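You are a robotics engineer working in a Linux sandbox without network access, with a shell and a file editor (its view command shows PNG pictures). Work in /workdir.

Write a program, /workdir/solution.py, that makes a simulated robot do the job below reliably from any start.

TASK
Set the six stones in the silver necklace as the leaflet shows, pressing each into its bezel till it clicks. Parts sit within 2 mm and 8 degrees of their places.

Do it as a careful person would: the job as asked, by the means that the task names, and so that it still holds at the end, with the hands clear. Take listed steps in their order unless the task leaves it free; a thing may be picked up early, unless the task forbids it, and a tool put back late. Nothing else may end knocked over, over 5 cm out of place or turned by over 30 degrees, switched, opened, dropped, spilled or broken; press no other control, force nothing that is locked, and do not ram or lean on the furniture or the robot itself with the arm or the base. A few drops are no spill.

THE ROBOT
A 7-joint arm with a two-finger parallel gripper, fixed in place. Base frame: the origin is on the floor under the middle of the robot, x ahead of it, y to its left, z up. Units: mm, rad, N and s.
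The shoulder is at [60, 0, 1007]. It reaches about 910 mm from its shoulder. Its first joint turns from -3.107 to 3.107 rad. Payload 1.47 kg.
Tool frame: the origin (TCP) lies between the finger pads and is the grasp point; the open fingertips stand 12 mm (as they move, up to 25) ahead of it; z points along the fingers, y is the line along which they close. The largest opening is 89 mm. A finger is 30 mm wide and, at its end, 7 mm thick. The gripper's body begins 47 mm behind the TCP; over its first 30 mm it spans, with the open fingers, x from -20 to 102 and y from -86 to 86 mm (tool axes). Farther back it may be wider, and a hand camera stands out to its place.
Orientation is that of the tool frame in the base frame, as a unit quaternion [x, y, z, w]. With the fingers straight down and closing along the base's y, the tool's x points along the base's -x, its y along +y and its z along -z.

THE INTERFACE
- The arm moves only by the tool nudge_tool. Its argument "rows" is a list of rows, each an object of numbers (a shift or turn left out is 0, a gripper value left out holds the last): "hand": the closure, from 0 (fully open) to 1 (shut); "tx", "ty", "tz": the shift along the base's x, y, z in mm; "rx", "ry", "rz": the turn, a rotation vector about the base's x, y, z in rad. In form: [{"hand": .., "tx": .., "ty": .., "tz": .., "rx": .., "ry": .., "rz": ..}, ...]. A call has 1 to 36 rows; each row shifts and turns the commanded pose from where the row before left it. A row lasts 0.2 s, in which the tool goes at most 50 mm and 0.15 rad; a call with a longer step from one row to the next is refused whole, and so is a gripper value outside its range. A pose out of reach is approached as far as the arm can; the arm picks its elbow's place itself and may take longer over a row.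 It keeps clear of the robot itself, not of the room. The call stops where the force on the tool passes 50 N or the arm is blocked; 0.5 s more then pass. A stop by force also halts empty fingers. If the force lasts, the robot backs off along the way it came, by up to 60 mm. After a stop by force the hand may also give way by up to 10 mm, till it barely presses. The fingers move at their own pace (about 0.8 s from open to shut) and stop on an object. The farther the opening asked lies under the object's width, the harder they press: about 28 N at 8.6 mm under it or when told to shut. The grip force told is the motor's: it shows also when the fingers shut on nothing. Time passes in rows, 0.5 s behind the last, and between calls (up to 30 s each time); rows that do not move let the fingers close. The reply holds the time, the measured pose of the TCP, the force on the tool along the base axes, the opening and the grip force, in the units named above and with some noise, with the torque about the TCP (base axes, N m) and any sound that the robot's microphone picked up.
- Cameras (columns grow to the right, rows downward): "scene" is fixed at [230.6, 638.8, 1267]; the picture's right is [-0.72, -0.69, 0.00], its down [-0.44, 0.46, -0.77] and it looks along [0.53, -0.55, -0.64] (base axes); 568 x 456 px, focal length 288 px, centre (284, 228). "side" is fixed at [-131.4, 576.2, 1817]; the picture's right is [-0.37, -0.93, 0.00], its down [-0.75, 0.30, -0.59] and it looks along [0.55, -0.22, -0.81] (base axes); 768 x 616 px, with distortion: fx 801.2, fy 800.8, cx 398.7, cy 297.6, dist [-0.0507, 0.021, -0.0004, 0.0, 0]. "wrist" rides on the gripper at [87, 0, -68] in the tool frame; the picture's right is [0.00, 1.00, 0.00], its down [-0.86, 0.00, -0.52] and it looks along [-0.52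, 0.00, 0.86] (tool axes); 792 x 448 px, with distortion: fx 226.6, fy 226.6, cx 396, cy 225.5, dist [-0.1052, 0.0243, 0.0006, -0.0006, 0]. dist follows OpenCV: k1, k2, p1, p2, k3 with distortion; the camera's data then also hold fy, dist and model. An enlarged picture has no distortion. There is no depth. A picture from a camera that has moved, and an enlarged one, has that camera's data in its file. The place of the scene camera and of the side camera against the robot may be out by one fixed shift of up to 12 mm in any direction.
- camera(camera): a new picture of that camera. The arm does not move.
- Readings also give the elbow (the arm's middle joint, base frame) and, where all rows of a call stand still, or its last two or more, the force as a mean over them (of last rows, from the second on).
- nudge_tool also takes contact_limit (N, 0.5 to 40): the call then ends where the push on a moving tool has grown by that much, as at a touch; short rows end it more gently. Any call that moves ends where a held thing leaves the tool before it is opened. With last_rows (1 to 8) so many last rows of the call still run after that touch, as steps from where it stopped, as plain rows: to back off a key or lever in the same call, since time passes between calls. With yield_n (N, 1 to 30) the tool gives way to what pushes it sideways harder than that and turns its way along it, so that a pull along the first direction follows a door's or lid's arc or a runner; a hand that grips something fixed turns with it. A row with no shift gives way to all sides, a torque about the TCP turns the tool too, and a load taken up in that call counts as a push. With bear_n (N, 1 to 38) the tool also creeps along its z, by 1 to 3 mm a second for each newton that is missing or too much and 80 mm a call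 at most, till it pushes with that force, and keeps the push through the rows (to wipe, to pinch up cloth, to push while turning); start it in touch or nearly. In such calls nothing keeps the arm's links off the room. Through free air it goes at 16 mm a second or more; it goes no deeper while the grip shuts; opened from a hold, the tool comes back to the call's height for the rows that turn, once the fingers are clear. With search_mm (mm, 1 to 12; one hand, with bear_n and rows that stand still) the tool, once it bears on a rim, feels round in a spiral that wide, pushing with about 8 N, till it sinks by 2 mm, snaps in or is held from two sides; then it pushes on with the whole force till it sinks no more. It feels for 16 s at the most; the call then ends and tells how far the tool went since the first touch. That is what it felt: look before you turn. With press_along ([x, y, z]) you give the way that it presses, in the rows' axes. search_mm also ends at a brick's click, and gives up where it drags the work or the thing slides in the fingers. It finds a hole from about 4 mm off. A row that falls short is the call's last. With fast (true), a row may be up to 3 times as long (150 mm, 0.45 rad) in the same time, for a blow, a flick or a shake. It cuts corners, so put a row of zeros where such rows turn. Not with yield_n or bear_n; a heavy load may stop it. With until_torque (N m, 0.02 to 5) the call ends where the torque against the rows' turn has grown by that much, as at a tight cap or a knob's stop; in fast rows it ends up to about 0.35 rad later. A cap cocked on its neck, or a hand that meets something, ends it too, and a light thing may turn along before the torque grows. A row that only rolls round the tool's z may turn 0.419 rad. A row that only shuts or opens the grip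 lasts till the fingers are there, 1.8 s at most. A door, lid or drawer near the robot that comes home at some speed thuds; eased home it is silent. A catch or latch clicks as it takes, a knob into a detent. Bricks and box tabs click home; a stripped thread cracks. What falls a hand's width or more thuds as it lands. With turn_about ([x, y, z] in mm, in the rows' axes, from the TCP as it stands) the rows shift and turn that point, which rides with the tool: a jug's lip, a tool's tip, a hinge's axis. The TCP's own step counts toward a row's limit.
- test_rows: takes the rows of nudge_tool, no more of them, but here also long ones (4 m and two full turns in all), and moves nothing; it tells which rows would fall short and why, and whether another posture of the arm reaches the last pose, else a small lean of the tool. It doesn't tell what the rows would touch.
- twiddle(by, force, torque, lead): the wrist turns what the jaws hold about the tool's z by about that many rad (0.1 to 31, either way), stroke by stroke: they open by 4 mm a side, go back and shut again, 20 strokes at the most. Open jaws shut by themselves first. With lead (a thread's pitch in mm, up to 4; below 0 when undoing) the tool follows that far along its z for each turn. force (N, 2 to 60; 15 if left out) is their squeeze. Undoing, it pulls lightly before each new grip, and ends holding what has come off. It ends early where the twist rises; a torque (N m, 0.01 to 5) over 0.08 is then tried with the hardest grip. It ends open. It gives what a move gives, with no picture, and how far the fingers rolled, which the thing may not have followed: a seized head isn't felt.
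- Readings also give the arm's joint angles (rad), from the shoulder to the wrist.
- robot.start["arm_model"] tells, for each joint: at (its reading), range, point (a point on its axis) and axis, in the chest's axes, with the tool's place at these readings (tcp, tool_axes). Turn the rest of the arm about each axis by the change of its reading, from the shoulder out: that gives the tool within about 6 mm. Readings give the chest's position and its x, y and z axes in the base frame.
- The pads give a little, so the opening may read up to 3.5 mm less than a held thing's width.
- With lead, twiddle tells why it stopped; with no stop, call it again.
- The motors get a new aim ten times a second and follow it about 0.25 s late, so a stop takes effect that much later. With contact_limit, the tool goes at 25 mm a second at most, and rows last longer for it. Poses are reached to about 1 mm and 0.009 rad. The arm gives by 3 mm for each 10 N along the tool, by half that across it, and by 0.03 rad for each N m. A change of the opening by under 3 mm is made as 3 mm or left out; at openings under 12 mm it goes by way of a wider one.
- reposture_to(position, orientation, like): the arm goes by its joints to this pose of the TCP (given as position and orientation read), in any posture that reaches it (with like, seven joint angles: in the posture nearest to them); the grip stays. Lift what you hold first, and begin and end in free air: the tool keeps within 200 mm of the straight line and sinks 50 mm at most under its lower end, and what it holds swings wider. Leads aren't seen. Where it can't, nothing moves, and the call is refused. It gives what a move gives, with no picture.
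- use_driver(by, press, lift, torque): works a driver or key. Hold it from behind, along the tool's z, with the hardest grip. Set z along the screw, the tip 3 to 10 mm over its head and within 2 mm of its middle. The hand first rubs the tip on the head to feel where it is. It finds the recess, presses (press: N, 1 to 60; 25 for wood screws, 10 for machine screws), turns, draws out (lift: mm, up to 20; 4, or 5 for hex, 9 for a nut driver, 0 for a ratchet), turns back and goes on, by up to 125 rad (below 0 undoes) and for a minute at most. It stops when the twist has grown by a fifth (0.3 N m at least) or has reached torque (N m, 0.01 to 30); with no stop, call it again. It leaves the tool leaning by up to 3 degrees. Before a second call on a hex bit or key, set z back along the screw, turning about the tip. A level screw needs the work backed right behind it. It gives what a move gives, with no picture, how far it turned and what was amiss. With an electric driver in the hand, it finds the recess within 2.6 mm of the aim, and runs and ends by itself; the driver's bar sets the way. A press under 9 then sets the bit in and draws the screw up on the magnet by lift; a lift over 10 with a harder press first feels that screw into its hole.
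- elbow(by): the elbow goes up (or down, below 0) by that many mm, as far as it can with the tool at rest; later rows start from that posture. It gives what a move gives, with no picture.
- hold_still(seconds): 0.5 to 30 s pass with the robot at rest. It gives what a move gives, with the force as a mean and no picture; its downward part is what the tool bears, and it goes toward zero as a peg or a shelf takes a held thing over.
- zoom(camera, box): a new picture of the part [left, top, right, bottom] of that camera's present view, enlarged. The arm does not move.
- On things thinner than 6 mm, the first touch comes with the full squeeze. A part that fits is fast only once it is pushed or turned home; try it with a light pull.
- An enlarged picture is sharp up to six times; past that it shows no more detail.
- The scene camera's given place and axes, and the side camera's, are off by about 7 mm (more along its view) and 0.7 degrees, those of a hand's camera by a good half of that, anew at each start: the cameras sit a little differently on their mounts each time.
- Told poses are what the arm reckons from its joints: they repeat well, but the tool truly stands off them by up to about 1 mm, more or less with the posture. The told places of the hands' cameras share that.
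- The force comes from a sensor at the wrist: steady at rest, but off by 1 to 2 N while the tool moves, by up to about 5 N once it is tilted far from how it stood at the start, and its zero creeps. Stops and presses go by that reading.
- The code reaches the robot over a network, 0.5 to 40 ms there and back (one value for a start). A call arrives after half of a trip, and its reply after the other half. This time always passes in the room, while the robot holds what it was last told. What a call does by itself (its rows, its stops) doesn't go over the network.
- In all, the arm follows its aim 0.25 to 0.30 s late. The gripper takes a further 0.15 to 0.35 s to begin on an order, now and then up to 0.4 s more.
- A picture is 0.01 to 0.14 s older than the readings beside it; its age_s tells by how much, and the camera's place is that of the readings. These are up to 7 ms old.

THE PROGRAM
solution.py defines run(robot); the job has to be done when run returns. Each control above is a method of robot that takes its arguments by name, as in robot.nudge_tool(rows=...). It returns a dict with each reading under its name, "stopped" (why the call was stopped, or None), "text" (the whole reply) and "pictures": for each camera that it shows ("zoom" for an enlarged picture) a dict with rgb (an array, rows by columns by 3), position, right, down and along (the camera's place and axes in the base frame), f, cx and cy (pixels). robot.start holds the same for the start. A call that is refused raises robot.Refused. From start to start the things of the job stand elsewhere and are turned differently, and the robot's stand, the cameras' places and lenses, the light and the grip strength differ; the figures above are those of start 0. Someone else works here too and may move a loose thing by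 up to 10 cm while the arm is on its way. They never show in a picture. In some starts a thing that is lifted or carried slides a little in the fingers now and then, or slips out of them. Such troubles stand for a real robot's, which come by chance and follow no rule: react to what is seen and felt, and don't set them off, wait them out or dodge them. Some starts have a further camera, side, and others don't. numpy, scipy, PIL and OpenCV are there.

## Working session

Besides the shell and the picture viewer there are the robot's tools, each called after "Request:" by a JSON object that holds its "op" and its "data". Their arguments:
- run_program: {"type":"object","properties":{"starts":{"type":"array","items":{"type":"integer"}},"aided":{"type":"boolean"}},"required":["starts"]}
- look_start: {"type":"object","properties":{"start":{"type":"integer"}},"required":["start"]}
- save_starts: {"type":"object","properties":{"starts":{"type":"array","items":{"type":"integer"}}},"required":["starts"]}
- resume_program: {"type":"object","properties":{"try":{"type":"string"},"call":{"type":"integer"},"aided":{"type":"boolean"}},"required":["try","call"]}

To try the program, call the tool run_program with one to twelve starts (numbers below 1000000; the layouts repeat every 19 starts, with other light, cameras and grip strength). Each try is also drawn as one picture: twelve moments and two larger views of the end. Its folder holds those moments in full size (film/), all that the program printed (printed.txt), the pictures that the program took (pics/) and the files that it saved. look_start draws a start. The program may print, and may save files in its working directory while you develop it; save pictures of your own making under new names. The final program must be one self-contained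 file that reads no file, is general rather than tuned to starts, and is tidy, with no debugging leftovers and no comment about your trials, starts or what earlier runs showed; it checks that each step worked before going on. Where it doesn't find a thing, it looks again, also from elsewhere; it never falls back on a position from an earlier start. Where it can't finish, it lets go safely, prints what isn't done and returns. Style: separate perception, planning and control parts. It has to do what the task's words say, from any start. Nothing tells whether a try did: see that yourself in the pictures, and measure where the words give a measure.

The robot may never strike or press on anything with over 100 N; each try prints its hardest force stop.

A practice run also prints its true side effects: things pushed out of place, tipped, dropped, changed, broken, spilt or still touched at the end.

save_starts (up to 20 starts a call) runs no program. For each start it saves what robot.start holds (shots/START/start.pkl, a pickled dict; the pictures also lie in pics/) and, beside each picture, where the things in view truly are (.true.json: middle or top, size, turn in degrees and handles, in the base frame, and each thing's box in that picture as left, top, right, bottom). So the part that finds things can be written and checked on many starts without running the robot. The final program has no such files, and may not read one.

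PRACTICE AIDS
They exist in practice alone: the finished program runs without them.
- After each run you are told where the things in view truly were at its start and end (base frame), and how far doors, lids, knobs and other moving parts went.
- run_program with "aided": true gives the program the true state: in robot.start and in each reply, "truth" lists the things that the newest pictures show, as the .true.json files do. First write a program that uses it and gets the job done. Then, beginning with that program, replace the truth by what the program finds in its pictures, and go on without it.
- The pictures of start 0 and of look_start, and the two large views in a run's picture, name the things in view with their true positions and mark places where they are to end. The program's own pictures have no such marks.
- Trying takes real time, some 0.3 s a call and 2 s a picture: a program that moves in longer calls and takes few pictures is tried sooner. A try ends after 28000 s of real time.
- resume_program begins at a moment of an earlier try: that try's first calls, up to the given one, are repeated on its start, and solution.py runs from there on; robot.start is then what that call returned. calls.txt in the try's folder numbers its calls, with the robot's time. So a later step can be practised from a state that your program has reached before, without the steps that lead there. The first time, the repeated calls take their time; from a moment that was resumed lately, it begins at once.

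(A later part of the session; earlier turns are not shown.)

```bash
cd /workdir; cut -c1-230 runs/014_start13/printed.txt | grep -v '^ *$' | head -120
```

```text
[  16   29s] calibrate [537.01 403.55 751.46] yaw -75.55 mount [-0.74 -0.2  -7.77] [-0.36 -0.08  0.38] share 0.98 <0.3>
[  16   33s] update n4 r440 pad [651. 212.] r(541,180)0.77 g(711,314)0.74 y(593,210)0.74 y(623,256)0.73 b(663,224)0.55 y(269,296)0.55 y(311,454)0.43 y(193,318)0.41 y(287,508)0.36 <4.0>
[  21   44s]     ~ nudge_tool heard None stop stopped in row 16: the force on the tool changed by as much as was asked; the commanded pose now lies on the row's line, as far al
[  21   44s] lower short 6.14 at (478.1,434.5,776.5 spin -86 pitch -0) STOP F [0.1, 0.0, 0.4] <0.0>
[  26   58s]     ~ nudge_tool heard None stop stopped in row 15: the force on the tool changed by as much as was asked; the commanded pose now lies on the row's line, as far al
[  26   58s] lower short 6.34 at (499.9,348.3,776.7 spin 82 pitch 0) STOP F [-0.2, -0.1, 0.5] <0.0>
[  27   60s] calibrate [536.96 403.58 751.7 ] yaw -75.46 mount [-1.43  0.23 -7.84] [-0.29  0.07  0.32] share 0.92 <0.4>
[  44   93s] update n5 r330 pad [651. 213.] y(269,296)0.55 y(311,454)0.43 y(193,318)0.41 y(287,508)0.36 g(707,316)0.77 b(665,218)0.76 r(541,182)0.74 y(593,212)0.74 y(623,258)0.73 g(653,108)0.68 <4.0>
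[  61  126s] update n4 r200 pad [651. 213.] y(269,296)0.55 y(311,454)0.43 y(193,318)0.41 y(287,508)0.36 g(709,318)0.78 b(665,218)0.77 y(623,256)0.75 y(593,214)0.75 r(543,182)0.74 g(655,108)0.62 r(699,78)0.36 <3.3>
[  61  127s] fit_stone n4 blue oval [666.28 220.21 746.2 ] tilt 0 yaw 50.4 misfit 0.17 lead inf | truth d=[0.28 0.21 0.2 ] tilt 0 yaw 52.0 <0.6>
[  61  127s] setting_moves 2 costs [0.04 0.14] <0.1>
[  62  131s] choose cost 0.04 grip (666.3,220.2,769.3 spin 30 pitch 0) w 23.0/35.0 held [ 0.    0.   23.06] -> (521.6,399.6,783.9 spin 64 pitch 0) tilt 0 <0.0>
[  68  140s] align err [ 0.12 -0.71  0.34  0.06  0.46] <0.0>
[  70  144s] lower short 0.34 at (666.5,219.5,769.6 spin 31 pitch 0)  F [-0.1, 0.3, 0.0] <0.0>
[  72  147s] grasp want 23.0 got 22.8 force 24.4 j [0.56, 0.846, -0.291, 1.412, 0.278, 0.915, -0.688] <0.0>
[  76  156s] fit_block n1 d=[-0.28 -0.09  0.  ] dyaw -0.05 share 0.70 <0.0>
[  76  156s] hover_over middle (521.3,399.5,783.9 spin 64 pitch 0) w 22.8 <0.4>
[  79  161s] align err [-0.28  0.39 -0.16 -0.2   0.04] <0.0>
[  80  163s]     ~ nudge_tool heard None stop stopped in row 8: the force on the tool changed by as much as was asked; the commanded pose now lies on the row's line, as far alo
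[  80  163s] lower short 1.24 at (521.2,399.8,784.6 spin 63 pitch 0) STOP F [-0.2, 0.1, 0.3] <0.0>
[  87  172s] align err [-0.38 -0.01 -0.5   0.   -0.11] <0.0>
[  88  174s]     ~ nudge_tool heard None stop stopped in row 9: the force on the tool changed by as much as was asked; the commanded pose now lies on the row's line, as far alo
[  88  174s] lower short 3.70 at (521.2,399.5,791.9 spin 63 pitch -0) STOP F [-0.1, 0.1, 0.6] <0.0>
[  89  177s]     ~ nudge_tool heard snap stop 
[  89  177s] bear_down 20 z 790.6 F [-7.8, -5.7, 17.3] <0.0>
[  93  181s] align err [-0.38 -0.01  0.5   0.   -0.11] <0.0>
[  94  183s]     ~ nudge_tool heard None stop stopped in row 11: the force on the tool changed by as much as was asked; the commanded pose now lies on the row's line, as far al
[  94  183s] lower short 2.60 at (521.1,399.4,790.8 spin 63 pitch -0) STOP F [0.1, 0.0, 0.7] <0.0>
[  95  185s] press middle HOME=True ========= <0.8>
[ 112  214s] update n4 r200 pad [651. 213.] y(269,296)0.55 y(311,454)0.43 y(193,318)0.41 y(287,508)0.36 g(709,318)0.78 y(595,212)0.78 r(541,182)0.74 g(655,108)0.70 y(623,258)0.47 <3.8>
[ 112  216s] fit_stone n4 red teardrop [540.61 182.34 736.2 ] tilt 0 yaw 45.2 misfit 0.14 lead 2.6 | truth d=[0.61 0.34 0.2 ] tilt 0 yaw 43.0 <1.2>
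[ 112  216s] setting_moves 0 costs [] <0.1>
[ 112  216s] choose NONE <0.0>
[ 112  217s] turning_moves 10 costs [0.16 0.19 0.24 0.24 0.26] <0.7>
[ 113  221s] choose cost 0.16 grip (538.5,180.2,756.6 spin 25 pitch 0) w 27.0/39.0 held [ 3.   -0.   20.37] -> (487.5,215.8,756.6 spin 93 pitch 0) tilt 0 <0.0>
[ 119  233s] align err [-0.29  0.39 -0.27 -0.16  0.  ] <0.0>
[ 120  234s] stone_is_there NO <0.0>
red teardrop: the stone is no longer where it was
[ 135  263s] update n4 r200 pad [651. 213.] y(269,296)0.55 y(311,454)0.43 y(193,318)0.41 y(287,508)0.36 g(709,318)0.78 y(595,212)0.77 r(497,236)0.75 y(623,256)0.73 g(655,108)0.68 <3.6>
[ 135  264s] fit_stone n0 none <0.0>
[ 152  303s] update n4 r200 pad [651. 212.] y(269,296)0.55 y(311,454)0.43 y(193,318)0.41 y(287,508)0.36 g(709,318)0.78 g(655,108)0.68 r(495,236)0.78 y(595,212)0.78 y(623,258)0.75 <3.2>
[ 152  304s] fit_stone n4 red teardrop [494.47 236.78 736.2 ] tilt 0 yaw 50.0 misfit 0.12 lead inf | truth d=[ 0.47 -0.22  0.2 ] tilt 0 yaw 47.0 <1.0>
[ 152  304s] setting_moves 2 costs [0.05 0.2 ] <0.1>
[ 153  308s] choose cost 0.05 grip (497.3,234.4,759.4 spin 112 pitch 0) w 20.0/32.0 held [ 3.67  0.   23.2 ] -> (481.5,389.2,784.0 spin -28 pitch 0) tilt 0 <0.0>
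[ 159  315s] align err [-0.28 -0.03 -0.    0.01 -0.16] <0.0>
[ 161  319s] lower short -0.80 at (497.1,234.6,758.6 spin 112 pitch -0)  F [0.6, 0.3, 0.0] <0.0>
[ 163  321s] grasp want 20.0 got 19.8 force 20.5 j [0.639, 0.436, -0.145, 2.133, 0.105, 0.585, -2.023] <0.0>
[ 167  332s] fit_block n1 d=[0.2  0.07 0.  ] dyaw 0.09 share 0.83 <0.0>
[ 167  333s] hover_over pendant (481.7,389.2,784.0 spin -28 pitch 0) w 19.8 <0.5>
[ 170  337s] align err [ 0.56  0.08 -0.    0.35  0.26] <0.0>
[ 171  339s]     ~ nudge_tool heard None stop stopped in row 6: the force on the tool changed by as much as was asked; the commanded pose now lies on the row's line, as far alo
[ 171  339s] lower short 2.80 at (482.2,389.6,786.3 spin -28 pitch 0) STOP F [0.4, 0.1, 0.1] <0.0>
[ 172  365s]     ~ nudge_tool heard None stop stopped in row 4: it sank and bears again, or is held from two sides; the commanded pose is now the measured one
[ 172  365s] feel_for_hole at (480.2,389.8,783.3 spin -28 pitch -1) w 19.8 stopped in row 4: it sank and bears again, or is held from two sides; the commanded pose is now the measured one <0.0>
[ 179  373s] align err [ 0.01  0.26 -0.3   0.11  0.21] <0.0>
[ 180  376s]     ~ nudge_tool heard None stop stopped in row 9: the force on the tool changed by as much as was asked; the commanded pose now lies on the row's line, as far alo
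[ 180  376s] lower short 3.70 at (486.3,390.4,791.9 spin -27 pitch 0) STOP F [0.3, 0.1, 0.5] <0.0>
[ 181  379s]     ~ nudge_tool heard snap stop 
[ 181  379s] bear_down 20 z 790.5 F [-8.2, -5.6, 20.6] <0.0>
[ 186  387s]     ~ nudge_tool heard None stop stopped in row 11: the force on the tool changed by as much as was asked; the commanded pose now lies on the row's line, as far al
[ 186  387s] lower short 2.60 at (485.1,390.3,790.8 spin -27 pitch 0) STOP F [0.4, 0.1, 0.1] <0.0>
[ 187  389s] press pendant HOME=True ========= <0.8>
[ 204  418s] update n4 r200 pad [651. 212.] y(269,296)0.55 y(311,454)0.43 y(193,318)0.41 y(287,508)0.36 g(655,108)0.68 g(709,318)0.77 y(623,258)0.74 y(595,212)0.70 <3.4>
[ 204  419s] fit_stone n4 green square [707.11 315.39 736.2 ] tilt 177 yaw -42.7 misfit 0.21 lead 1.6 | truth d=[0.11 0.39 0.2 ] tilt 180 yaw -42.0 <0.6>
[ 204  419s] turning_moves 10 costs [2.03 2.06 2.15 2.15 2.16] <0.7>
[ 205  423s] choose cost 2.03 grip (707.3,306.7,762.6 spin -113 pitch -32) w 18.2/30.2 held [ 6.67 -0.11 26.99] -> (539.7,106.8,754.7 spin -103 pitch 63) tilt 83 <0.0>
[ 211  431s] align err [ 0.16 -0.45 -0.24  0.26 -0.03] <0.0>
[ 212  432s] stone_is_there NO <0.0>
green square: the stone is no longer where it was
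[ 231  464s] update n4 r200 pad [651. 212.] y(269,296)0.55 y(311,454)0.43 y(193,318)0.41 y(287,508)0.36 g(655,108)0.68 g(707,318)0.77 y(623,258)0.73 y(595,212)0.70 <2.8>
[ 231  465s] fit_stone n4 green square [706.89 315.44 736.21] tilt 176 yaw -132.7 misfit 0.22 lead 1.6 | truth d=[-0.11  0.44  0.21] tilt 180 yaw -42.0 <0.4>
[ 231  465s] turning_moves 10 costs [1.95 1.98 2.1  2.11 2.21] <0.5>
[ 232  468s] choose cost 1.95 grip (707.3,304.4,761.2 spin -113 pitch -24) w 18.0/30.0 held [ 0.06 -0.05 27.36] -> (509.6,127.1,754.7 spin -91 pitch 63) tilt 89 <0.0>
[ 238  478s] align err [-0.69  0.02 -0.73  0.06  0.24] <0.0>
[ 240  481s] lower short 0.98 at (706.9,304.4,762.2 spin -113 pitch -24)  F [0.6, 0.1, -0.3] <0.0>
[ 242  483s] grasp want 18.0 got 17.9 force 21.8 j [0.586, 1.105, -0.466, 1.066, 0.948, 1.082, 1.422] <0.0>
[ 246  495s]     ~ nudge_tool heard None stop stopped in row 9: the force on the tool changed by as much as was asked; the commanded pose now lies on the row's line, as far alo
[ 246  495s] lower short 2.80 at (509.5,126.7,755.0 spin -91 pitch 63) STOP F [0.2, 0.1, 0.4] <0.0>
[ 267  530s] update n4 r200 pad [651. 213.] y(269,296)0.55 y(311,454)0.43 y(193,318)0.41 y(287,508)0.36 g(518,95)0.79 y(594,211)0.76 y(624,255)0.61 g(656,107)0.46 <3.1>
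[ 267  530s] fit_stone n4 green square [519.77  93.99 736.3 ] tilt 177 yaw -24.1 misfit 0.09 lead 3.5 | truth d=[-0.23 -0.01  0.3 ] tilt 180 yaw -24.0 <0.4>
[ 284  559s] fit_block n4 d=[0.81 0.41 0.  ] dyaw -0.11 share 0.31 <0.1>
[ 284  563s] update n4 r200 pad [652. 214.] y(269,296)0.55 y(311,454)0.43 y(193,318)0.41 y(287,508)0.36 g(520,91)0.77 y(624,257)0.76 y(596,211)0.75 g(654,107)0.49 <3.6>
[ 284  564s] fit_stone n4 green square [519.84  93.99 736.32] tilt 174 yaw 66.7 misfit 0.12 lead 2.7 | truth d=[-0.16 -0.01  0.32] tilt 180 yaw -24.0 <0.6>
[ 284  565s] turning_moves 10 costs [1.75 1.87 1.89 1.89 1.9 ] <0.6>
[ 285  568s] choose cost 1.75 grip (514.0,109.3,758.0 spin -82 pitch 63) w 18.6/30.6 held [-11.83   0.26  24.44] -> (510.9,128.8,759.0 spin -91 pitch -40) tilt 76 <0.0>
[ 291  576s] align err [-0.32  0.17 -0.94  0.17  0.42] <0.0>
[ 293  579s] lower short 0.65 at (513.6,109.5,758.6 spin -82 pitch 63)  F [0.3, -0.2, 0.0] <0.0>
[ 295  581s] grasp want 18.6 got 17.9 force 19.6 j [1.693, 1.246, -1.079, 2.098, 0.033, 0.768, 1.941] <0.0>
[ 299  595s]     ~ nudge_tool heard None stop stopped in row 9: the force on the tool changed by as much as was asked; the commanded pose now lies on the row's line, as far alo
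[ 299  595s] lower short 2.71 at (510.9,128.4,759.2 spin -91 pitch -40) STOP F [0.3, -0.4, 0.5] <0.0>
[ 320  633s] update n4 r200 pad [651. 213.] y(269,296)0.55 y(311,454)0.43 y(193,318)0.41 y(287,508)0.36 y(624,257)0.74 y(594,211)0.73 g(500,181)0.72 g(656,107)0.68 <2.7>
[ 320  634s] fit_stone n4 green square [497.96 179.02 739.  ] tilt 96 yaw 5.3 misfit 0.29 lead 1.5 | truth d=[-0.04  0.02 -0.  ] tilt 90 yaw 15.0 <0.4>
[ 337  667s] update n4 r200 pad [651. 212.] y(269,296)0.55 y(311,454)0.43 y(193,318)0.41 y(287,508)0.36 y(594,211)0.76 g(498,179)0.72 g(656,107)0.66 y(620,255)0.66 <3.7>
[ 337  667s] fit_stone n4 green square [498.38 178.82 739.22] tilt 87 yaw 12.9 misfit 0.12 lead 2.1 | truth d=[ 0.38 -0.18  0.22] tilt 90 yaw 15.0 <0.6>
[ 337  668s] turning_moves 10 costs [0.4  0.49 0.52 0.59 0.61] <0.5>
[ 338  671s] choose cost 0.40 grip (500.3,172.2,758.2 spin -95 pitch 0) w 18.1/30.1 held [-6.9   0.   19.02] -> (500.4,165.4,754.7 spin -96 pitch 63) tilt 24 <0.0>
[ 344  678s] align err [ 0.23 -0.29  0.54 -0.09  0.14] <0.0>
[ 346  682s] lower short -0.04 at (499.8,172.3,758.2 spin -96 pitch 0)  F [0.6, 0.0, 0.0] <0.0>
[ 348  684s] grasp want 18.1 got 17.9 force 17.9 j [0.922, 0.438, -0.536, 2.218, 0.401, 0.581, 1.382] <0.0>
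[ 352  694s]     ~ nudge_tool heard None stop stopped in row 8: the force on the tool changed by as much as was asked; the commanded pose now lies on the row's line, as far alo
[ 352  694s] lower short 3.40 at (500.4,165.0,755.6 spin -95 pitch 63) STOP F [0.5, -0.1, 0.7] <0.0>
[ 373  730s] update n4 r200 pad [651. 213.] y(269,296)0.55 y(311,454)0.43 y(193,318)0.41 y(287,508)0.36 y(594,213)0.73 y(624,257)0.71 g(654,107)0.71 g(506,151)0.64 <2.7>
[ 373  730s] fit_stone n4 green square [652.96 109.22 736.2 ] tilt 0 yaw 31.7 misfit 0.14 lead 2.8 | truth d=[-0.04  0.22  0.2 ] tilt 0 yaw -148.0 <0.5>
[ 373  731s] setting_moves 0 costs [] <0.1>
[ 373  731s] choose NONE <0.0>
[ 373  731s] setting_moves 0 costs [] <0.1>
[ 373  731s] choose NONE <0.0>
[ 373  732s] turning_moves 10 costs [0.16 0.21 0.22 0.23 0.28] <0.9>
[ 374  735s] choose cost 0.16 grip (652.1,110.5,759.5 spin 111 pitch -12) w 22.0/34.0 held [ 3.31  0.   23.07] -> (551.3,81.7,759.5 spin 96 pitch -12) tilt 0 <0.0>
[ 382  745s] lower short -0.46 at (652.5,110.4,759.0 spin 111 pitch -12)  F [0.6, 0.3, -0.1] <0.0>
[ 384  748s] grasp want 22.0 got 22.0 force 20.1 j [0.265, 0.679, -0.038, 1.73, -0.267, 0.682, -1.684] <0.0>
[ 388  754s]     ~ nudge_tool heard None stop stopped in row 9: the force on the tool changed by as much as was asked; the commanded pose now lies on the row's line, as far alo
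[ 388  754s] lower short 2.04 at (551.8,81.3,759.0 spin 95 pitch -12) STOP F [0.8, 0.2, 0.5] <0.0>
[ 409  784s] fit_block n4 d=[1.06 0.46 0.  ] dyaw -0.01 share 0.26 <0.1>
[ 409  788s] update n4 r200 pad [651. 213.] y(269,296)0.55 y(311,454)0.43 y(193,318)0.41 y(287,508)0.36 y(624,258)0.74 y(596,212)0.74 g(554,80)0.70 g(504,152)0.65 <3.7>
[ 409  788s] fit_stone n4 green square [552.89  79.62 736.2 ] tilt 0 yaw 14.7 misfit 0.14 lead 3.0 | truth d=[-0.11 -0.38  0.2 ] tilt 0 yaw -165.0 <0.4>
[ 409  788s] setting_moves 4 costs [0.06 0.06 0.08 0.14] <0.1>
[ 410  791s] choose cost 0.06 grip (552.9,79.6,759.3 spin -39 pitch 0) w 17.9/29.9 held [-0.    0.   23.11] -> (520.5,437.6,783.9 spin 16 pitch 0) tilt 0 <0.0>
[ 416  797s] align err [ 0.61  0.68  0.09 -0.18  0.09] <0.0>
[ 418  801s] lower short 0.19 at (553.1,79.7,759.5 spin -40 pitch 0)  F [0.9, 0.3, 0.3] <0.0>
```

```bash
cd /workdir && cut -c1-200 runs/014_start15/printed.txt | grep -v '^ *$' | head -90
```

```text
[  16   26s] calibrate [357.53 488.55 752.03] yaw 151.56 mount [ 0.28 -1.58  0.12] [-0.04 -0.08  0.12] share 1.00 <0.3>
[  16   30s] update n4 r440 pad None g(446,325)0.72 y(98,409)0.65 y(428,395)0.57 y(110,619)0.51 r(458,191)0.51 y(82,619)0.41 <3.8>
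[  21   43s]     ~ nudge_tool heard None stop stopped in row 16: the force on the tool changed by as much as was asked; the commanded pose now lies on the row's line, as far al
[  21   43s] lower short 5.97 at (421.0,511.1,776.9 spin -77 pitch 0) STOP F [-0.1, 0.3, 0.4] <0.0>
[  26   57s]     ~ nudge_tool heard None stop stopped in row 16: the force on the tool changed by as much as was asked; the commanded pose now lies on the row's line, as far al
[  26   57s] lower short 6.17 at (342.0,554.4,777.1 spin 76 pitch 0) STOP F [-0.3, 0.0, 0.6] <0.0>
[  27   59s] calibrate [357.49 488.53 752.1 ] yaw 151.61 mount [ 0.3  -0.64  0.08] [ 0.15 -0.08  0.08] share 0.89 <0.4>
[  44   91s] update n5 r330 pad [474. 282.] g(477,229)0.74 r(455,197)0.70 g(445,327)0.64 b(537,283)0.61 y(427,395)0.59 y(97,409)0.59 y(107,461)0.54 y(461,287)0.49 y(113,605)0.37 <3.4>
[  62  130s] update n4 r200 pad [474. 284.] y(97,409)0.59 y(107,461)0.54 y(113,605)0.37 g(477,229)0.72 r(457,197)0.67 b(539,285)0.61 y(465,283)0.60 y(429,395)0.59 g(449,327)0.57 <3.5>
[  62  131s] fit_stone n4 blue oval [536.71 286.68 748.11] tilt 7 yaw 125.3 misfit 0.14 lead inf | truth d=[1.71 0.68 2.11] tilt 0 yaw -53.0 <0.7>
[  62  132s] turning_moves 10 costs [0.41 0.47 0.47 0.47 0.53] <0.8>
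[  63  136s] choose cost 0.41 grip (536.5,286.5,768.6 spin 94 pitch 0) w 23.8/35.8 held [ 0.06  0.31 20.51] -> (505.8,439.9,758.6 spin 90 pitch 0) tilt 7 <0.0>
[  69  145s] align err [ 0.51  0.85  0.99 -0.04 -0.51] <0.0>
[  71  148s] lower short -0.92 at (536.5,286.9,767.7 spin 94 pitch -1)  F [-0.2, 0.1, -0.1] <0.0>
[  73  152s] grasp want 23.8 got 22.8 force 27.0 j [0.459, 0.56, 0.093, 1.887, -0.089, 0.693, -1.58] <0.0>
[  77  161s]     ~ nudge_tool heard None stop stopped in row 9: the force on the tool changed by as much as was asked; the commanded pose now lies on the row's line, as far alo
[  77  161s] lower short 1.81 at (506.6,439.8,757.9 spin 90 pitch 0) STOP F [-0.5, 0.3, 0.5] <0.0>
[  98  192s] update n4 r200 pad [474. 284.] y(97,409)0.59 y(107,461)0.54 y(113,605)0.37 g(477,229)0.72 r(457,197)0.67 b(511,438)0.75 y(429,396)0.63 g(449,328)0.46 y(465,284)0.41 <2.6>
[  98  193s] fit_stone n4 blue oval [507.41 440.39 736.6 ] tilt 0 yaw -43.4 misfit 0.14 lead inf | truth d=[1.41 0.39 0.6 ] tilt 0 yaw -43.0 <0.6>
[  98  193s] setting_moves 2 costs [0.02 0.09] <0.1>
[  99  195s] choose cost 0.02 grip (507.4,440.4,759.7 spin -88 pitch 0) w 23.0/35.0 held [-0.   -0.   23.06] -> (365.1,502.5,784.3 spin -87 pitch 0) tilt 0 <0.0>
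[ 105  203s] align err [-0.31 -0.59 -0.26 -0.17  0.19] <0.0>
[ 107  207s] lower short -0.16 at (507.3,440.2,759.5 spin -88 pitch 0)  F [-0.2, -0.1, 0.2] <0.0>
[ 109  210s] grasp want 23.0 got 22.8 force 27.4 j [1.044, 0.822, -0.344, 1.503, 0.325, 0.874, 1.353] <0.0>
[ 113  217s] fit_block n1 d=[-0.3  0.   0. ] dyaw -0.14 share 0.73 <0.0>
[ 113  218s] hover_over middle (364.8,502.5,784.3 spin -87 pitch 0) w 22.8 <0.4>
[ 116  222s] align err [ 0.31 -0.21 -0.06 -0.31 -0.3 ] <0.0>
[ 117  225s]     ~ nudge_tool heard None stop stopped in row 7: the force on the tool changed by as much as was asked; the commanded pose now lies on the row's line, as far alo
[ 117  225s] lower short 2.54 at (365.1,501.9,786.3 spin -88 pitch -0) STOP F [-0.3, -0.1, 0.0] <0.0>
[ 118  242s]     ~ nudge_tool heard None stop stopped in row 4: it sank and bears again, or is held from two sides; the commanded pose is now the measured one
[ 118  242s] feel_for_hole at (365.1,502.3,784.4 spin -90 pitch -0) w 22.8 stopped in row 4: it sank and bears again, or is held from two sides; the commanded pose is now the measured one <0.0>
[ 126  254s]     ~ nudge_tool heard None stop stopped in row 9: the force on the tool changed by as much as was asked; the commanded pose now lies on the row's line, as far alo
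[ 126  254s] lower short 3.70 at (365.1,502.4,792.3 spin -90 pitch -0) STOP F [-0.4, -0.1, 0.4] <0.0>
[ 127  258s] bear_down 20 z 791.8 F [-6.2, -8.7, 19.4] <0.0>
[ 128  261s]     ~ nudge_tool heard snap stop 
[ 128  261s] bear_down 27 z 790.8 F [-8.5, -13.5, 26.7] <0.0>
[ 131  267s]     ~ nudge_tool heard None stop stopped in row 9: the force on the tool changed by as much as was asked; the commanded pose now lies on the row's line, as far alo
[ 131  267s] lower short 2.60 at (365.0,502.3,791.2 spin -90 pitch -0) STOP F [-0.3, -0.4, 1.0] <0.0>
[ 132  268s] press middle HOME=True ========= <0.7>
[ 149  300s] update n4 r200 pad [474. 284.] y(97,409)0.59 y(107,461)0.54 y(113,605)0.37 y(429,396)0.63 g(479,229)0.73 r(455,197)0.72 y(429,393)0.65 g(447,329)0.55 y(467,281)0.53 <3.3>
[ 149  301s] fit_stone n4 red teardrop [456.25 198.37 747.44] tilt 4 yaw -146.9 misfit 0.15 lead inf | truth d=[1.25 0.37 1.44] tilt 0 yaw -148.0 <0.9>
[ 149  302s] setting_moves 1 costs [0.52] <0.1>
[ 150  305s] choose cost 0.52 grip (454.4,201.4,772.0 spin 96 pitch 0) w 20.2/32.2 held [-3.57 -0.08 24.6 ] -> (386.0,539.0,785.8 spin 3 pitch 0) tilt 4 <0.0>
[ 155  312s] lower short 0.06 at (454.6,201.6,772.1 spin 96 pitch -0)  F [0.1, 0.2, 0.0] <0.0>
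[ 156  315s]     ~ nudge_tool heard None stop stopped in row 1: the held thing left the tool; the commanded pose is now the measured one
[ 157  316s] grasp want 20.2 got 11.3 force 0.0 j [0.979, 0.291, -0.49, 2.342, 0.257, 0.541, -1.862] <0.0>
red teardrop: the fingers did not close on the stone
[ 176  349s] update n4 r200 pad [476. 285.] y(97,409)0.59 y(107,461)0.54 y(113,605)0.37 y(429,396)0.63 g(479,231)0.75 r(459,199)0.73 y(429,395)0.65 g(447,331)0.57 y(469,283)0.54 <3.7>
[ 176  350s] fit_stone n4 red teardrop [459.56 200.95 746.6 ] tilt 0 yaw -149.5 misfit 0.14 lead inf | truth d=[1.56 0.95 0.6 ] tilt 0 yaw -148.0 <0.7>
[ 176  350s] setting_moves 2 costs [1.44 2.09] <0.1>
[ 177  354s] choose cost 1.44 grip (457.7,204.1,769.8 spin 93 pitch 0) w 20.0/32.0 held [-3.67  0.   23.2 ] -> (386.0,539.1,784.4 spin 3 pitch 0) tilt 0 <0.0>
[ 183  364s] align err [-0.3   0.69  0.3   0.15 -0.3 ] <0.0>
[ 185  368s]     ~ nudge_tool heard None stop stopped in row 9: the force on the tool changed by as much as was asked; the commanded pose now lies on the row's line, as far alo
[ 185  368s] lower short 3.10 at (457.2,204.8,772.9 spin 93 pitch -0) STOP F [0.1, -0.1, 0.1] <0.0>
red teardrop: the fingers met something on the way down
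[ 204  398s] fit_block n4 d=[-0.53  0.23  0.  ] dyaw 0.05 share 0.21 <0.1>
[ 204  401s] update n4 r200 pad [475. 285.] y(97,409)0.59 y(107,461)0.54 y(113,605)0.37 g(483,233)0.76 r(459,199)0.73 y(429,395)0.62 g(449,329)0.61 y(467,285)0.42 <2.9>
[ 204  402s] fit_stone n4 red teardrop [459.57 200.64 747.3 ] tilt 4 yaw -148.1 misfit 0.09 lead inf | truth d=[1.57 0.64 1.3 ] tilt 0 yaw -148.0 <0.7>
[ 204  402s] setting_moves 2 costs [1.93 2.65] <0.0>
[ 204  402s] choose NONE <0.0>
[ 204  403s] turning_moves 10 costs [0.56 0.57 0.66 0.71 0.71] <1.2>
[ 205  406s] choose cost 0.56 grip (455.4,201.0,767.6 spin -25 pitch 0) w 25.6/37.6 held [ 4.14  0.46 20.3 ] -> (323.6,329.7,757.6 spin -81 pitch 0) tilt 4 <0.0>
[ 211  416s] lower short -0.40 at (455.5,201.3,767.2 spin -25 pitch -0)  F [-0.2, -0.1, 0.0] <0.0>
[ 213  419s] grasp want 25.6 got 25.2 force 27.4 j [1.377, 0.457, -0.883, 2.309, 0.625, 0.63, -0.012] <0.0>
[ 216  422s]     ~ nudge_tool heard None stop stopped in row 4: the held thing left the tool; the commanded pose is now the measured one
red teardrop: a move was cut short (stopped in row 4: the held thing left the tool; the commanded pose is now the measured one)
[ 235  457s] update n5 r330 pad [476. 285.] y(97,409)0.59 y(107,461)0.54 y(113,605)0.37 r(511,193)0.79 g(483,233)0.74 y(429,395)0.60 g(449,329)0.50 y(467,283)0.49 <3.3>
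[ 252  489s] fit_block n4 d=[0.56 0.26 0.  ] dyaw -0.05 share 0.28 <0.1>
[ 252  489s] fit_block n4 d=[-1.18  0.82  0.  ] dyaw -0.19 share 0.27 <0.1>
[ 252  492s] update n4 r200 pad [476. 286.] y(97,409)0.59 y(107,461)0.54 y(113,605)0.37 y(429,395)0.60 r(511,191)0.80 g(483,231)0.72 y(467,283)0.55 g(451,327)0.51 b(499,169)0.39 r(555,215)0.33 <2.7>
[ 252  493s] fit_stone n4 red teardrop [510.24 190.83 736.52] tilt 177 yaw -21.7 misfit 0.15 lead 2.1 | truth d=[1.24 0.83 0.52] tilt 180 yaw -21.0 <0.7>
[ 252  494s] turning_moves 0 costs [] <1.6>
[ 252  494s] choose NONE <0.0>
red teardrop: no way to take the stone
[ 270  529s] fit_block n4 d=[-0.44  0.03  0.  ] dyaw 0.21 share 0.12 <0.2>
[ 270  532s] update n4 r200 pad [476. 286.] y(97,409)0.59 y(107,461)0.54 y(113,605)0.37 y(429,395)0.60 r(509,193)0.80 g(483,233)0.76 y(467,283)0.59 g(451,327)0.54 b(505,169)0.38 <2.9>
[ 270  533s] fit_stone n4 red teardrop [510.14 191.02 736.62] tilt 173 yaw -22.2 misfit 0.12 lead 2.3 | truth d=[1.14 1.02 0.62] tilt 180 yaw -21.0 <0.7>
[ 270  535s] turning_moves 0 costs [] <1.8>
[ 270  535s] choose NONE <0.0>
red teardrop: no way to take the stone
[ 288  571s] fit_block n4 d=[-0.06  0.08  0.  ] dyaw -0.37 share 0.19 <0.1>
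[ 288  574s] update n4 r200 pad [476. 286.] y(97,409)0.59 y(107,461)0.54 y(113,605)0.37 y(429,395)0.60 r(509,193)0.79 g(483,233)0.74 y(469,283)0.53 g(451,327)0.48 b(501,169)0.38 <3.8>
[ 288  575s] fit_stone n4 red teardrop [510.19 191.12 736.59] tilt 176 yaw -22.9 misfit 0.15 lead 2.0 | truth d=[1.19 1.12 0.59] tilt 180 yaw -21.0 <0.8>
[ 288  578s] turning_moves 0 costs [] <2.3>
[ 288  578s] choose NONE <0.0>
red teardrop: no way to take the stone
[ 306  622s] update n5 r330 pad [476. 285.] y(97,409)0.59 y(107,461)0.54 y(113,605)0.37 r(512,194)0.75 g(484,232)0.73 y(430,396)0.61 g(448,330)0.52 y(468,284)0.51 <4.4>
[ 323  657s] update n5 r330 pad [476. 285.] y(97,409)0.59 y(107,461)0.54 y(113,605)0.37 g(484,232)0.73 r(510,194)0.71 y(430,396)0.61 y(468,284)0.55 g(448,330)0.52 <4.2>
[ 340  688s] update n5 r330 pad [475. 285.] y(113,605)0.37 r(509,191)0.80 g(483,231)0.76 g(447,329)0.62 y(429,395)0.61 y(467,285)0.48 b(501,169)0.44 <3.2>
[ 357  718s] update n5 r330 pad [475. 285.] r(509,191)0.80 b(501,169)0.44 g(483,233)0.69 g(447,327)0.62 y(95,401)0.59 y(133,561)0.55 y(427,393)0.54 y(467,283)0.48 y(111,615)0.42 <3.4>
```

```bash
cd /workdir && cat > lg.sh <<'E'
#!/bin/bash
grep -v '^ *$' /workdir/runs/$1/printed.txt | grep -v 'changed by as much' | cut -c1-${2:-170}
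E
chmod +x lg.sh; ./lg.sh 014_start13 | tail -n +106 | grep -v 'update\|align\|_moves'; python3 - <<'E'
import pickle,numpy as np
np.set_printoptions(precision=2,suppress=True)
L=pickle.load(open('/workdir/runs/014_start13/calls.pkl','rb'))
from scipy.spatial.transform import Rotation as R
for a,b in ((64,71),(76,81),(155,162),(167,172)):
  prev=None
  for i in range(a-1,b):
    n,kw,r=L[i]
    if 'position' not in r: continue
    if n=='nudge_tool' and prev is not None:
        d=np.array([[row.get(k,0) for k in('tx','ty','tz')] for row in kw['rows']]).sum(0)
        print(i,len(kw['rows']),'cmd',d,'got',np.array(r['position'])-prev,'miss',np.array(r['position'])-prev-d,r['joint angles'])
    prev=np.array(r['position'])
  print()
E
```

```text
[ 410  791s] choose cost 0.06 grip (552.9,79.6,759.3 spin -39 pitch 0) w 17.9/29.9 held [-0.    0.   23.11] -> (520.5,437.6,783.9 spin 16 pitch 0) tilt 0 <0.0>
[ 418  801s] lower short 0.19 at (553.1,79.7,759.5 spin -40 pitch 0)  F [0.9, 0.3, 0.3] <0.0>
[ 420  803s] grasp want 17.9 got 17.9 force 19.5 j [0.461, 0.457, -0.298, 2.121, 0.225, 0.595, 0.538] <0.0>
[ 424  813s] fit_block n1 d=[-0.05  0.4   0.  ] dyaw -0.09 share 0.79 <0.0>
[ 424  813s] hover_over inner left (520.5,438.1,783.9 spin 16 pitch 0) w 17.9 <0.5>
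[ 428  820s] lower short 0.79 at (520.4,438.2,784.2 spin 16 pitch -0) STOP F [0.5, 0.3, 0.8] <0.0>
[ 435  830s] lower short 3.60 at (520.5,438.4,791.8 spin 16 pitch 0) STOP F [1.0, 0.4, 0.4] <0.0>
[ 436  832s]     ~ nudge_tool heard snap stop 
[ 436  832s] bear_down 20 z 790.6 F [-6.8, -6.6, 19.4] <0.0>
[ 439  837s] lower short 2.40 at (520.8,438.3,790.6 spin 16 pitch -0) STOP F [0.9, 0.4, 0.6] <0.0>
[ 440  838s] press inner left HOME=True ========= <0.7>
[ 457  869s] fit_stone n4 green square [504.13 153.66 736.2 ] tilt 0 yaw -29.2 misfit 0.11 lead 4.4 | truth d=[ 0.13 -0.34  0.2 ] tilt 0 yaw 61.0 <0.5>
[ 458  873s] choose cost 0.02 grip (504.1,153.7,759.3 spin -93 pitch 0) w 17.9/29.9 held [-0.    0.   23.11] -> (539.0,366.2,783.9 spin -68 pitch 0) tilt 0 <0.0>
[ 463  879s] lower short -0.21 at (504.2,153.0,759.1 spin -93 pitch -0)  F [0.8, 0.2, 0.1] <0.0>
[ 465  881s] grasp want 17.9 got 17.9 force 22.1 j [0.553, 0.375, -0.215, 2.239, 0.157, 0.545, 1.513] <0.0>
[ 469  890s] fit_block n1 d=[ 0.18 -0.33  0.  ] dyaw 0.10 share 0.78 <0.0>
[ 469  890s] hover_over inner right (539.3,365.9,783.9 spin -68 pitch 0) w 17.9 <0.5>
[ 473  898s] lower short 0.69 at (539.4,365.8,784.1 spin -68 pitch -0) STOP F [0.9, 0.5, 0.0] <0.0>
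[ 481  909s] lower short 3.80 at (539.6,365.7,792.0 spin -68 pitch 0) STOP F [0.7, 0.3, 0.3] <0.0>
[ 482  912s]     ~ nudge_tool heard snap stop 
[ 482  912s] bear_down 20 z 790.5 F [-7.0, -6.3, 19.6] <0.0>
[ 487  919s] lower short 2.50 at (539.9,365.8,790.7 spin -68 pitch 0) STOP F [0.8, 0.3, 0.2] <0.0>
[ 488  920s] press inner right HOME=True ========= <0.8>
[ 505  952s] fit_stone n4 yellow round [621.36 256.66 747.47] tilt 9 yaw -10.6 misfit 0.15 lead 2.0 | truth d=[0.36 0.66 1.47] tilt 0 yaw -51.0 <0.6>
[ 506  956s] choose cost 0.18 grip (621.5,256.5,770.5 spin 111 pitch 0) w 16.0/28.0 held [ 0.24  0.   23.02] -> (477.8,215.6,759.1 spin 93 pitch -12) tilt 3 <0.0>
[ 514  969s] lower short -0.29 at (621.4,256.4,770.2 spin 111 pitch -0)  F [0.9, 0.4, -0.3] <0.0>
[ 516  971s] grasp want 16.0 got 16.0 force 22.0 j [0.098, 0.785, 0.421, 1.56, -0.387, 0.88, -1.714] <0.0>
[ 520  982s] lower short 4.66 at (478.6,216.1,761.3 spin 92 pitch -12) STOP F [0.7, 0.4, -0.1] <0.0>
[ 541 1016s] fit_stone n4 yellow round [482.03 210.91 736.2 ] tilt 0 yaw -10.5 misfit 0.12 lead 3.5 | truth d=[ 0.03 -0.09  0.2 ] tilt 0 yaw -67.0 <0.4>
[ 542 1019s] choose cost 0.02 grip (482.0,210.9,759.2 spin -112 pitch 0) w 16.0/28.0 held [ 0.    0.   23.04] -> (532.3,467.0,783.8 spin -135 pitch 0) tilt 0 <0.0>
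[ 550 1029s] lower short -0.54 at (481.9,211.0,758.7 spin -112 pitch -0)  F [0.9, 0.3, -0.4] <0.0>
[ 552 1032s] grasp want 16.0 got 16.0 force 21.0 j [0.468, 0.372, -0.003, 2.236, 0.005, 0.538, 1.951] <0.0>
[ 556 1041s] fit_block n1 d=[ 0.03 -0.25  0.  ] dyaw 0.09 share 0.64 <0.0>
[ 556 1041s] hover_over outer left (532.2,466.8,783.8 spin -135 pitch 0) w 16.0 <0.4>
[ 560 1049s] lower short 1.86 at (531.3,466.7,785.2 spin -135 pitch 0) STOP F [0.5, -0.2, -0.5] <0.0>
[ 561 1061s]     ~ nudge_tool heard None stop stopped in row 4: it sank and bears again, or is held from two sides; the commanded pose is now the measured one
[ 561 1061s] feel_for_hole at (530.8,465.4,783.4 spin -135 pitch -1) w 16.0 stopped in row 4: it sank and bears again, or is held from two sides; the commanded pose is no
[ 571 1077s] lower short 3.80 at (532.0,467.6,792.0 spin -120 pitch -0) STOP F [0.9, 0.3, 0.0] <0.0>
[ 572 1080s]     ~ nudge_tool heard snap stop 
[ 572 1080s] bear_down 20 z 790.7 F [-7.1, -6.7, 19.7] <0.0>
[ 577 1088s] lower short 2.50 at (532.4,466.4,790.7 spin -120 pitch -0) STOP F [0.8, 0.3, 0.1] <0.0>
[ 578 1090s] press outer left HOME=True ========= <0.8>
[ 595 1121s] fit_stone n4 yellow round [592.85 212.06 746.2 ] tilt 0 yaw -17.3 misfit 0.19 lead 1.5 | truth d=[-0.15  0.06  0.2 ] tilt 0 yaw 118.0 <0.4>
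[ 596 1124s] choose cost 0.00 grip (592.9,212.1,769.2 spin 126 pitch 0) w 16.0/28.0 held [ 0.   -0.   23.04] -> (563.9,345.8,783.8 spin 115 pitch 0) tilt 0 <0.0>
[ 604 1134s] lower short -0.54 at (593.0,212.0,768.7 spin 126 pitch -0)  F [1.2, 0.4, -0.4] <0.0>
[ 606 1137s] grasp want 16.0 got 16.0 force 21.2 j [-0.134, 0.71, 0.592, 1.775, -0.524, 0.817, -1.859] <0.0>
[ 610 1145s] fit_block n1 d=[0.2  0.75 0.  ] dyaw -0.24 share 0.76 <0.0>
[ 610 1145s] hover_over outer right (563.9,346.4,783.8 spin 115 pitch 0) w 16.0 <0.5>
[ 614 1153s] lower short 3.06 at (564.7,346.8,786.4 spin 115 pitch -0) STOP F [0.8, 0.3, -0.4] <0.0>
[ 615 1164s]     ~ nudge_tool heard None stop stopped in row 4: it sank and bears again, or is held from two sides; the commanded pose is now the measured one
[ 615 1164s] feel_for_hole at (563.8,346.9,783.5 spin 115 pitch 0) w 16.0 stopped in row 4: it sank and bears again, or is held from two sides; the commanded pose is now 
[ 623 1176s] lower short 3.60 at (564.3,347.1,791.8 spin 115 pitch 0) STOP F [0.9, 0.4, 0.2] <0.0>
[ 624 1180s]     ~ nudge_tool heard snap stop 
[ 624 1180s] bear_down 20 z 790.6 F [-5.4, -5.4, 20.2] <0.0>
[ 629 1188s] lower short 2.50 at (564.0,346.7,790.7 spin 115 pitch -0) STOP F [1.0, 0.5, -0.1] <0.0>
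[ 630 1189s] press outer right HOME=True ========= <0.8>
All six stones are set.
[ 632 1193s] END pics 159 cpu 111 sim 955.5
65 16 cmd [ 24.78 -59.39 -71.04] got [ 25.3 -59.2 -70.5] miss [0.52 0.19 0.54] [0.565, 0.833, -0.304, 1.388, 0.271, 0.965, -0.679]
66 3 cmd [-0.52 -0.19 -0.54] got [-0.1 -0.1 -0.9] miss [ 0.42  0.09 -0.36] [0.562, 0.829, -0.298, 1.395, 0.276, 0.956, -0.684]
67 3 cmd [-0.42 -0.09  0.36] got [-0.9  0.4 -0.1] miss [-0.48  0.49 -0.46] [0.567, 0.831, -0.302, 1.393, 0.271, 0.962, -0.677]
68 3 cmd [ 0.48 -0.49  0.46] got [ 0.6 -1.2  0.8] miss [ 0.12 -0.71  0.34] [0.565, 0.82, -0.3, 1.41, 0.274, 0.942, -0.684]
70 10 cmd [  0.     0.   -16.34] got [  0.1   0.  -16. ] miss [0.1  0.   0.34] [0.56, 0.848, -0.291, 1.412, 0.279, 0.915, -0.688]

77 3 cmd [ 0.28 -0.49 -3.14] got [ 0.1 -1.  -3. ] miss [-0.18 -0.51  0.14] [0.794, 0.677, -0.098, 1.611, 0.077, 0.855, -1.154]
78 3 cmd [ 0.18  0.51 -0.14] got [1.  0.7 0.2] miss [0.82 0.19 0.34] [0.792, 0.682, -0.096, 1.604, 0.075, 0.859, -1.161]
79 3 cmd [-0.82 -0.19 -0.34] got [-1.1  0.2 -0.5] miss [-0.28  0.39 -0.16] [0.789, 0.682, -0.094, 1.6, 0.082, 0.866, -1.157]
80 8 cmd [ 0.    0.   -6.34] got [ 0.2 -0.1 -5.1] miss [ 0.2  -0.1   1.24] [0.789, 0.691, -0.093, 1.602, 0.082, 0.857, -1.157]

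156 13 cmd [ 73.68 -17.67 -81.8 ] got [ 74.  -17.7 -82.3] miss [ 0.32 -0.03 -0.5 ] [0.641, 0.396, -0.15, 2.136, 0.105, 0.616, -2.037]
157 3 cmd [-0.32  0.03  0.5 ] got [0.1 0.2 1. ] miss [0.42 0.17 0.5 ] [0.641, 0.394, -0.152, 2.136, 0.106, 0.618, -2.028]
158 3 cmd [-0.42 -0.17 -0.5 ] got [-0.9 -0.3 -0.4] miss [-0.48 -0.13  0.1 ] [0.648, 0.391, -0.154, 2.147, 0.099, 0.606, -2.019]
159 3 cmd [ 0.48  0.13 -0.1 ] got [ 0.2  0.1 -0.1] miss [-0.28 -0.03 -0.  ] [0.648, 0.396, -0.155, 2.133, 0.096, 0.625, -2.018]
161 9 cmd [  0.   0. -16.] got [  0.1   0.2 -16.8] miss [ 0.1  0.2 -0.8] [0.639, 0.436, -0.145, 2.133, 0.105, 0.585, -2.023]

168 3 cmd [-0.66  0.52 -2.4 ] got [-1.1 -0.2 -2.4] miss [-0.44 -0.72 -0.  ] [1.168, 0.628, -0.482, 1.784, 0.374, 0.824, 0.257]
169 3 cmd [0.44 0.72 0.  ] got [0.  1.  0.2] miss [-0.44  0.28  0.2 ] [1.157, 0.627, -0.475, 1.782, 0.384, 0.824, 0.246]
170 3 cmd [ 0.44 -0.28 -0.2 ] got [ 1.  -0.2 -0.2] miss [ 0.56  0.08 -0.  ] [1.161, 0.627, -0.476, 1.785, 0.377, 0.815, 0.241]
171 8 cmd [ 0.   0.  -6.5] got [-0.1  0.3 -3.7] miss [-0.1  0.3  2.8] [1.161, 0.637, -0.475, 1.778, 0.375, 0.819, 0.246]
```

```bash
cd /workdir && python3 - <<'E'
import pickle,numpy as np,collections
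np.set_printoptions(precision=2,suppress=True)
from scipy.spatial.transform import Rotation as R
S=collections.defaultdict(list)
for run in ('014_start13','014_start15'):
  L=pickle.load(open(f'/workdir/runs/{run}/calls.pkl','rb')); prev=None
  for n,kw,r in L:
    if 'position' not in r: continue
    p=np.array(r['position']); q=R.from_quat(r['orientation'])
    if prev is not None and not r['stopped'] and 'bear_n' not in kw and not prev[2]:
        if n=='nudge_tool':
            D=np.array([[row.get(k,0) for k in('tx','ty','tz','rx','ry','rz')] for row in kw['rows']]); d=D.sum(0)
            qq=prev[1]
            for row in D: qq=R.from_rotvec(row[3:])*qq
            kind=('still' if not np.abs(D).any() else 'z only' if not np.abs(D[:,[0,1,3,4,5]]).any() else 'small' if np.linalg.norm(d[:3])<4 else 'long')+(' guarded' if 'contact_limit' in kw else '')
            S[kind].append(np.r_[p-prev[0]-d[:3],(q*qq.inv()).as_rotvec()*1000])
        else: S[n].append(np.r_[p-prev[0],(q*prev[1].inv()).as_rotvec()*1000])
    prev=(p,q,'bear_n' in kw or bool(r['stopped']))
for k,v in S.items(): print(k,len(v),'mean',np.mean(v,0),'std',np.std(v,0))
print([ (n,r['text'][:400]) for n,kw,r in L if n=='nudge_tool'][20][1])
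E
```

```text
still 116 mean [ 0.01 -0.01  0.03  0.05  0.04  0.04] std [0.13 0.08 0.24 0.29 0.74 0.45]
elbow 12 mean [-0.03  0.02 -0.08 -0.    0.17 -0.  ] std [0.12 0.04 0.11 0.   0.55 0.  ]
long 197 mean [ 0.04  0.06  0.06  0.12  0.44 -0.15] std [0.5  0.55 0.48 3.07 3.42 3.34]
small 99 mean [ 0.03  0.03  0.03  0.13 -0.14  0.13] std [0.43 0.39 0.41 3.56 3.85 2.96]
z only guarded 15 mean [-0.08  0.01 -0.14  0.17  0.08 -0.13] std [0.32 0.32 0.5  0.64 0.3  0.48]
z only 37 mean [-0.11 -0.04 -0.14 -0.14  0.19 -0.  ] std [0.32 0.3  0.47 0.68 1.1  0.  ]
time_s: 80.8
position: [537.9, 215.0, 857.6]
orientation: [0.703, 0.711, 0.0, 0.001]
wrist_force: [0.2, 0.1, 0.2]
mean force: [0.15, 0.11, 0.05]
torque: [-0.01, 0.03, 0.0]
gripper_width: 88.8
grip_force: 0.1
joint angles: [0.606, 0.312, -0.195, 1.979, 0.077, 0.857, -1.213]
elbow: [180.1, 70.8, 1270.0]
joints allow a turn about the tool's z of: [4.887, -1.92]
chest position: [-0.1, -0.0, 1007.1]
ch
```

```bash
cd /workdir && python3 - <<'E'
import pickle,numpy as np,collections
np.set_printoptions(precision=2,suppress=True,linewidth=200)
from scipy.spatial.transform import Rotation as R
pairs=[];small=[];cum=[]
for run in ('014_start13','014_start15'):
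  L=pickle.load(open(f'/workdir/runs/{run}/calls.pkl','rb')); prev=None; last=None; c=np.zeros(6); seq=[]
  for n,kw,r in L:
    if 'position' not in r or n in('camera','zoom'): continue
    p=np.array(r['position']); q=R.from_quat(r['orientation'])
    if prev is not None and not r['stopped'] and 'bear_n' not in kw and not prev[2] and n=='nudge_tool':
        D=np.array([[row.get(k,0) for k in('tx','ty','tz','rx','ry','rz')] for row in kw['rows']]); d=D.sum(0); qq=prev[1]
        for row in D: qq=R.from_rotvec(row[3:])*qq
        m=np.r_[p-prev[0]-d[:3],(q*qq.inv()).as_rotvec()*1000]
        if np.abs(D).any():
            if last is not None: pairs.append((last,m))
            last=m; c=c+m; seq.append(c)
            if np.linalg.norm(d[:3])<4 and np.abs(d[3:]).any() and np.abs(d[3:]).max()<.02: small.append((d*[1,1,1,1e3,1e3,1e3],m))
    else:
        last=None; c=np.zeros(6)
        if len(seq)>8: cum.append(np.array(seq))
        seq=[]
    prev=(p,q,'bear_n' in kw or bool(r['stopped']))
P=np.array(pairs); print('autocorr',[round(np.corrcoef(P[:,0,i],P[:,1,i])[0,1],2) for i in range(6)])
S=np.array(small); print('corr cmd/miss',[round(np.corrcoef(S[:,0,i],S[:,1,i])[0,1],2) for i in range(6)])
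print('std within runs',np.mean([c.std(0) for c in cum],0),'n',len(cum),[len(c) for c in cum]); print(max(cum,key=len)[:24].T)
E
```

```text
autocorr [np.float64(-0.27), np.float64(-0.18), np.float64(-0.14), np.float64(-0.22), np.float64(-0.28), np.float64(-0.42)]
corr cmd/miss [np.float64(0.4), np.float64(0.18), np.float64(0.13), np.float64(0.46), np.float64(0.47), np.float64(0.24)]
std within runs [0.46 0.55 0.57 3.36 3.82 2.36] n 16 [19, 27, 20, 16, 16, 12, 15, 11, 11, 15, 14, 16, 15, 9, 9, 20]
[[-1.   -1.51 -1.03 -0.19 -0.88 -0.48 -0.77 -1.06 -1.26 -1.76 -1.98 -1.85 -2.35 -2.52 -2.17 -1.41 -0.81 -0.49 -0.07 -0.55 -0.83 -0.73 -0.63  0.25]
 [ 0.8   0.9   0.17  0.26 -0.15 -0.75 -0.36  0.03 -0.47  0.02 -0.52 -1.12 -0.91  0.78 -1.34 -2.02 -0.76 -0.78 -0.61 -0.73 -0.76 -0.56 -0.46 -0.99]
 [-0.7  -0.5  -0.3   0.6   1.03  1.45  1.18  0.91  1.21  1.31  1.51  1.51  1.51  1.31  1.61  1.71  2.31  1.81  2.31  2.41  2.41  1.61  2.21  1.61]
 [ 2.59 -1.32 -1.32 -2.84 -2.84 -2.84 -2.84 -2.84 -2.84 -0.01  1.92  4.72  3.28  4.45  2.11 -2.36 -2.36 -0.99  0.38  2.08 -5.43 -2.87 -5.43 -9.15]
 [-3.05 -8.02 -8.02 -9.32 -9.32 -9.32 -9.32 -9.32 -9.32 -9.3  -9.81 -4.89 -0.66  0.97 -2.28 -2.09 -2.09  1.67  5.43 -1.58  1.16  2.35  1.16 -1.33]
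 [ 2.67 -3.16  1.45 -0.23 -2.95  3.25  0.52 -2.21 -2.21 -2.77  3.46  0.14 -0.43  3.54 -5.28 -1.89 -6.4   1.93  2.06  2.18  2.31  2.3   2.31  0.12]]
```

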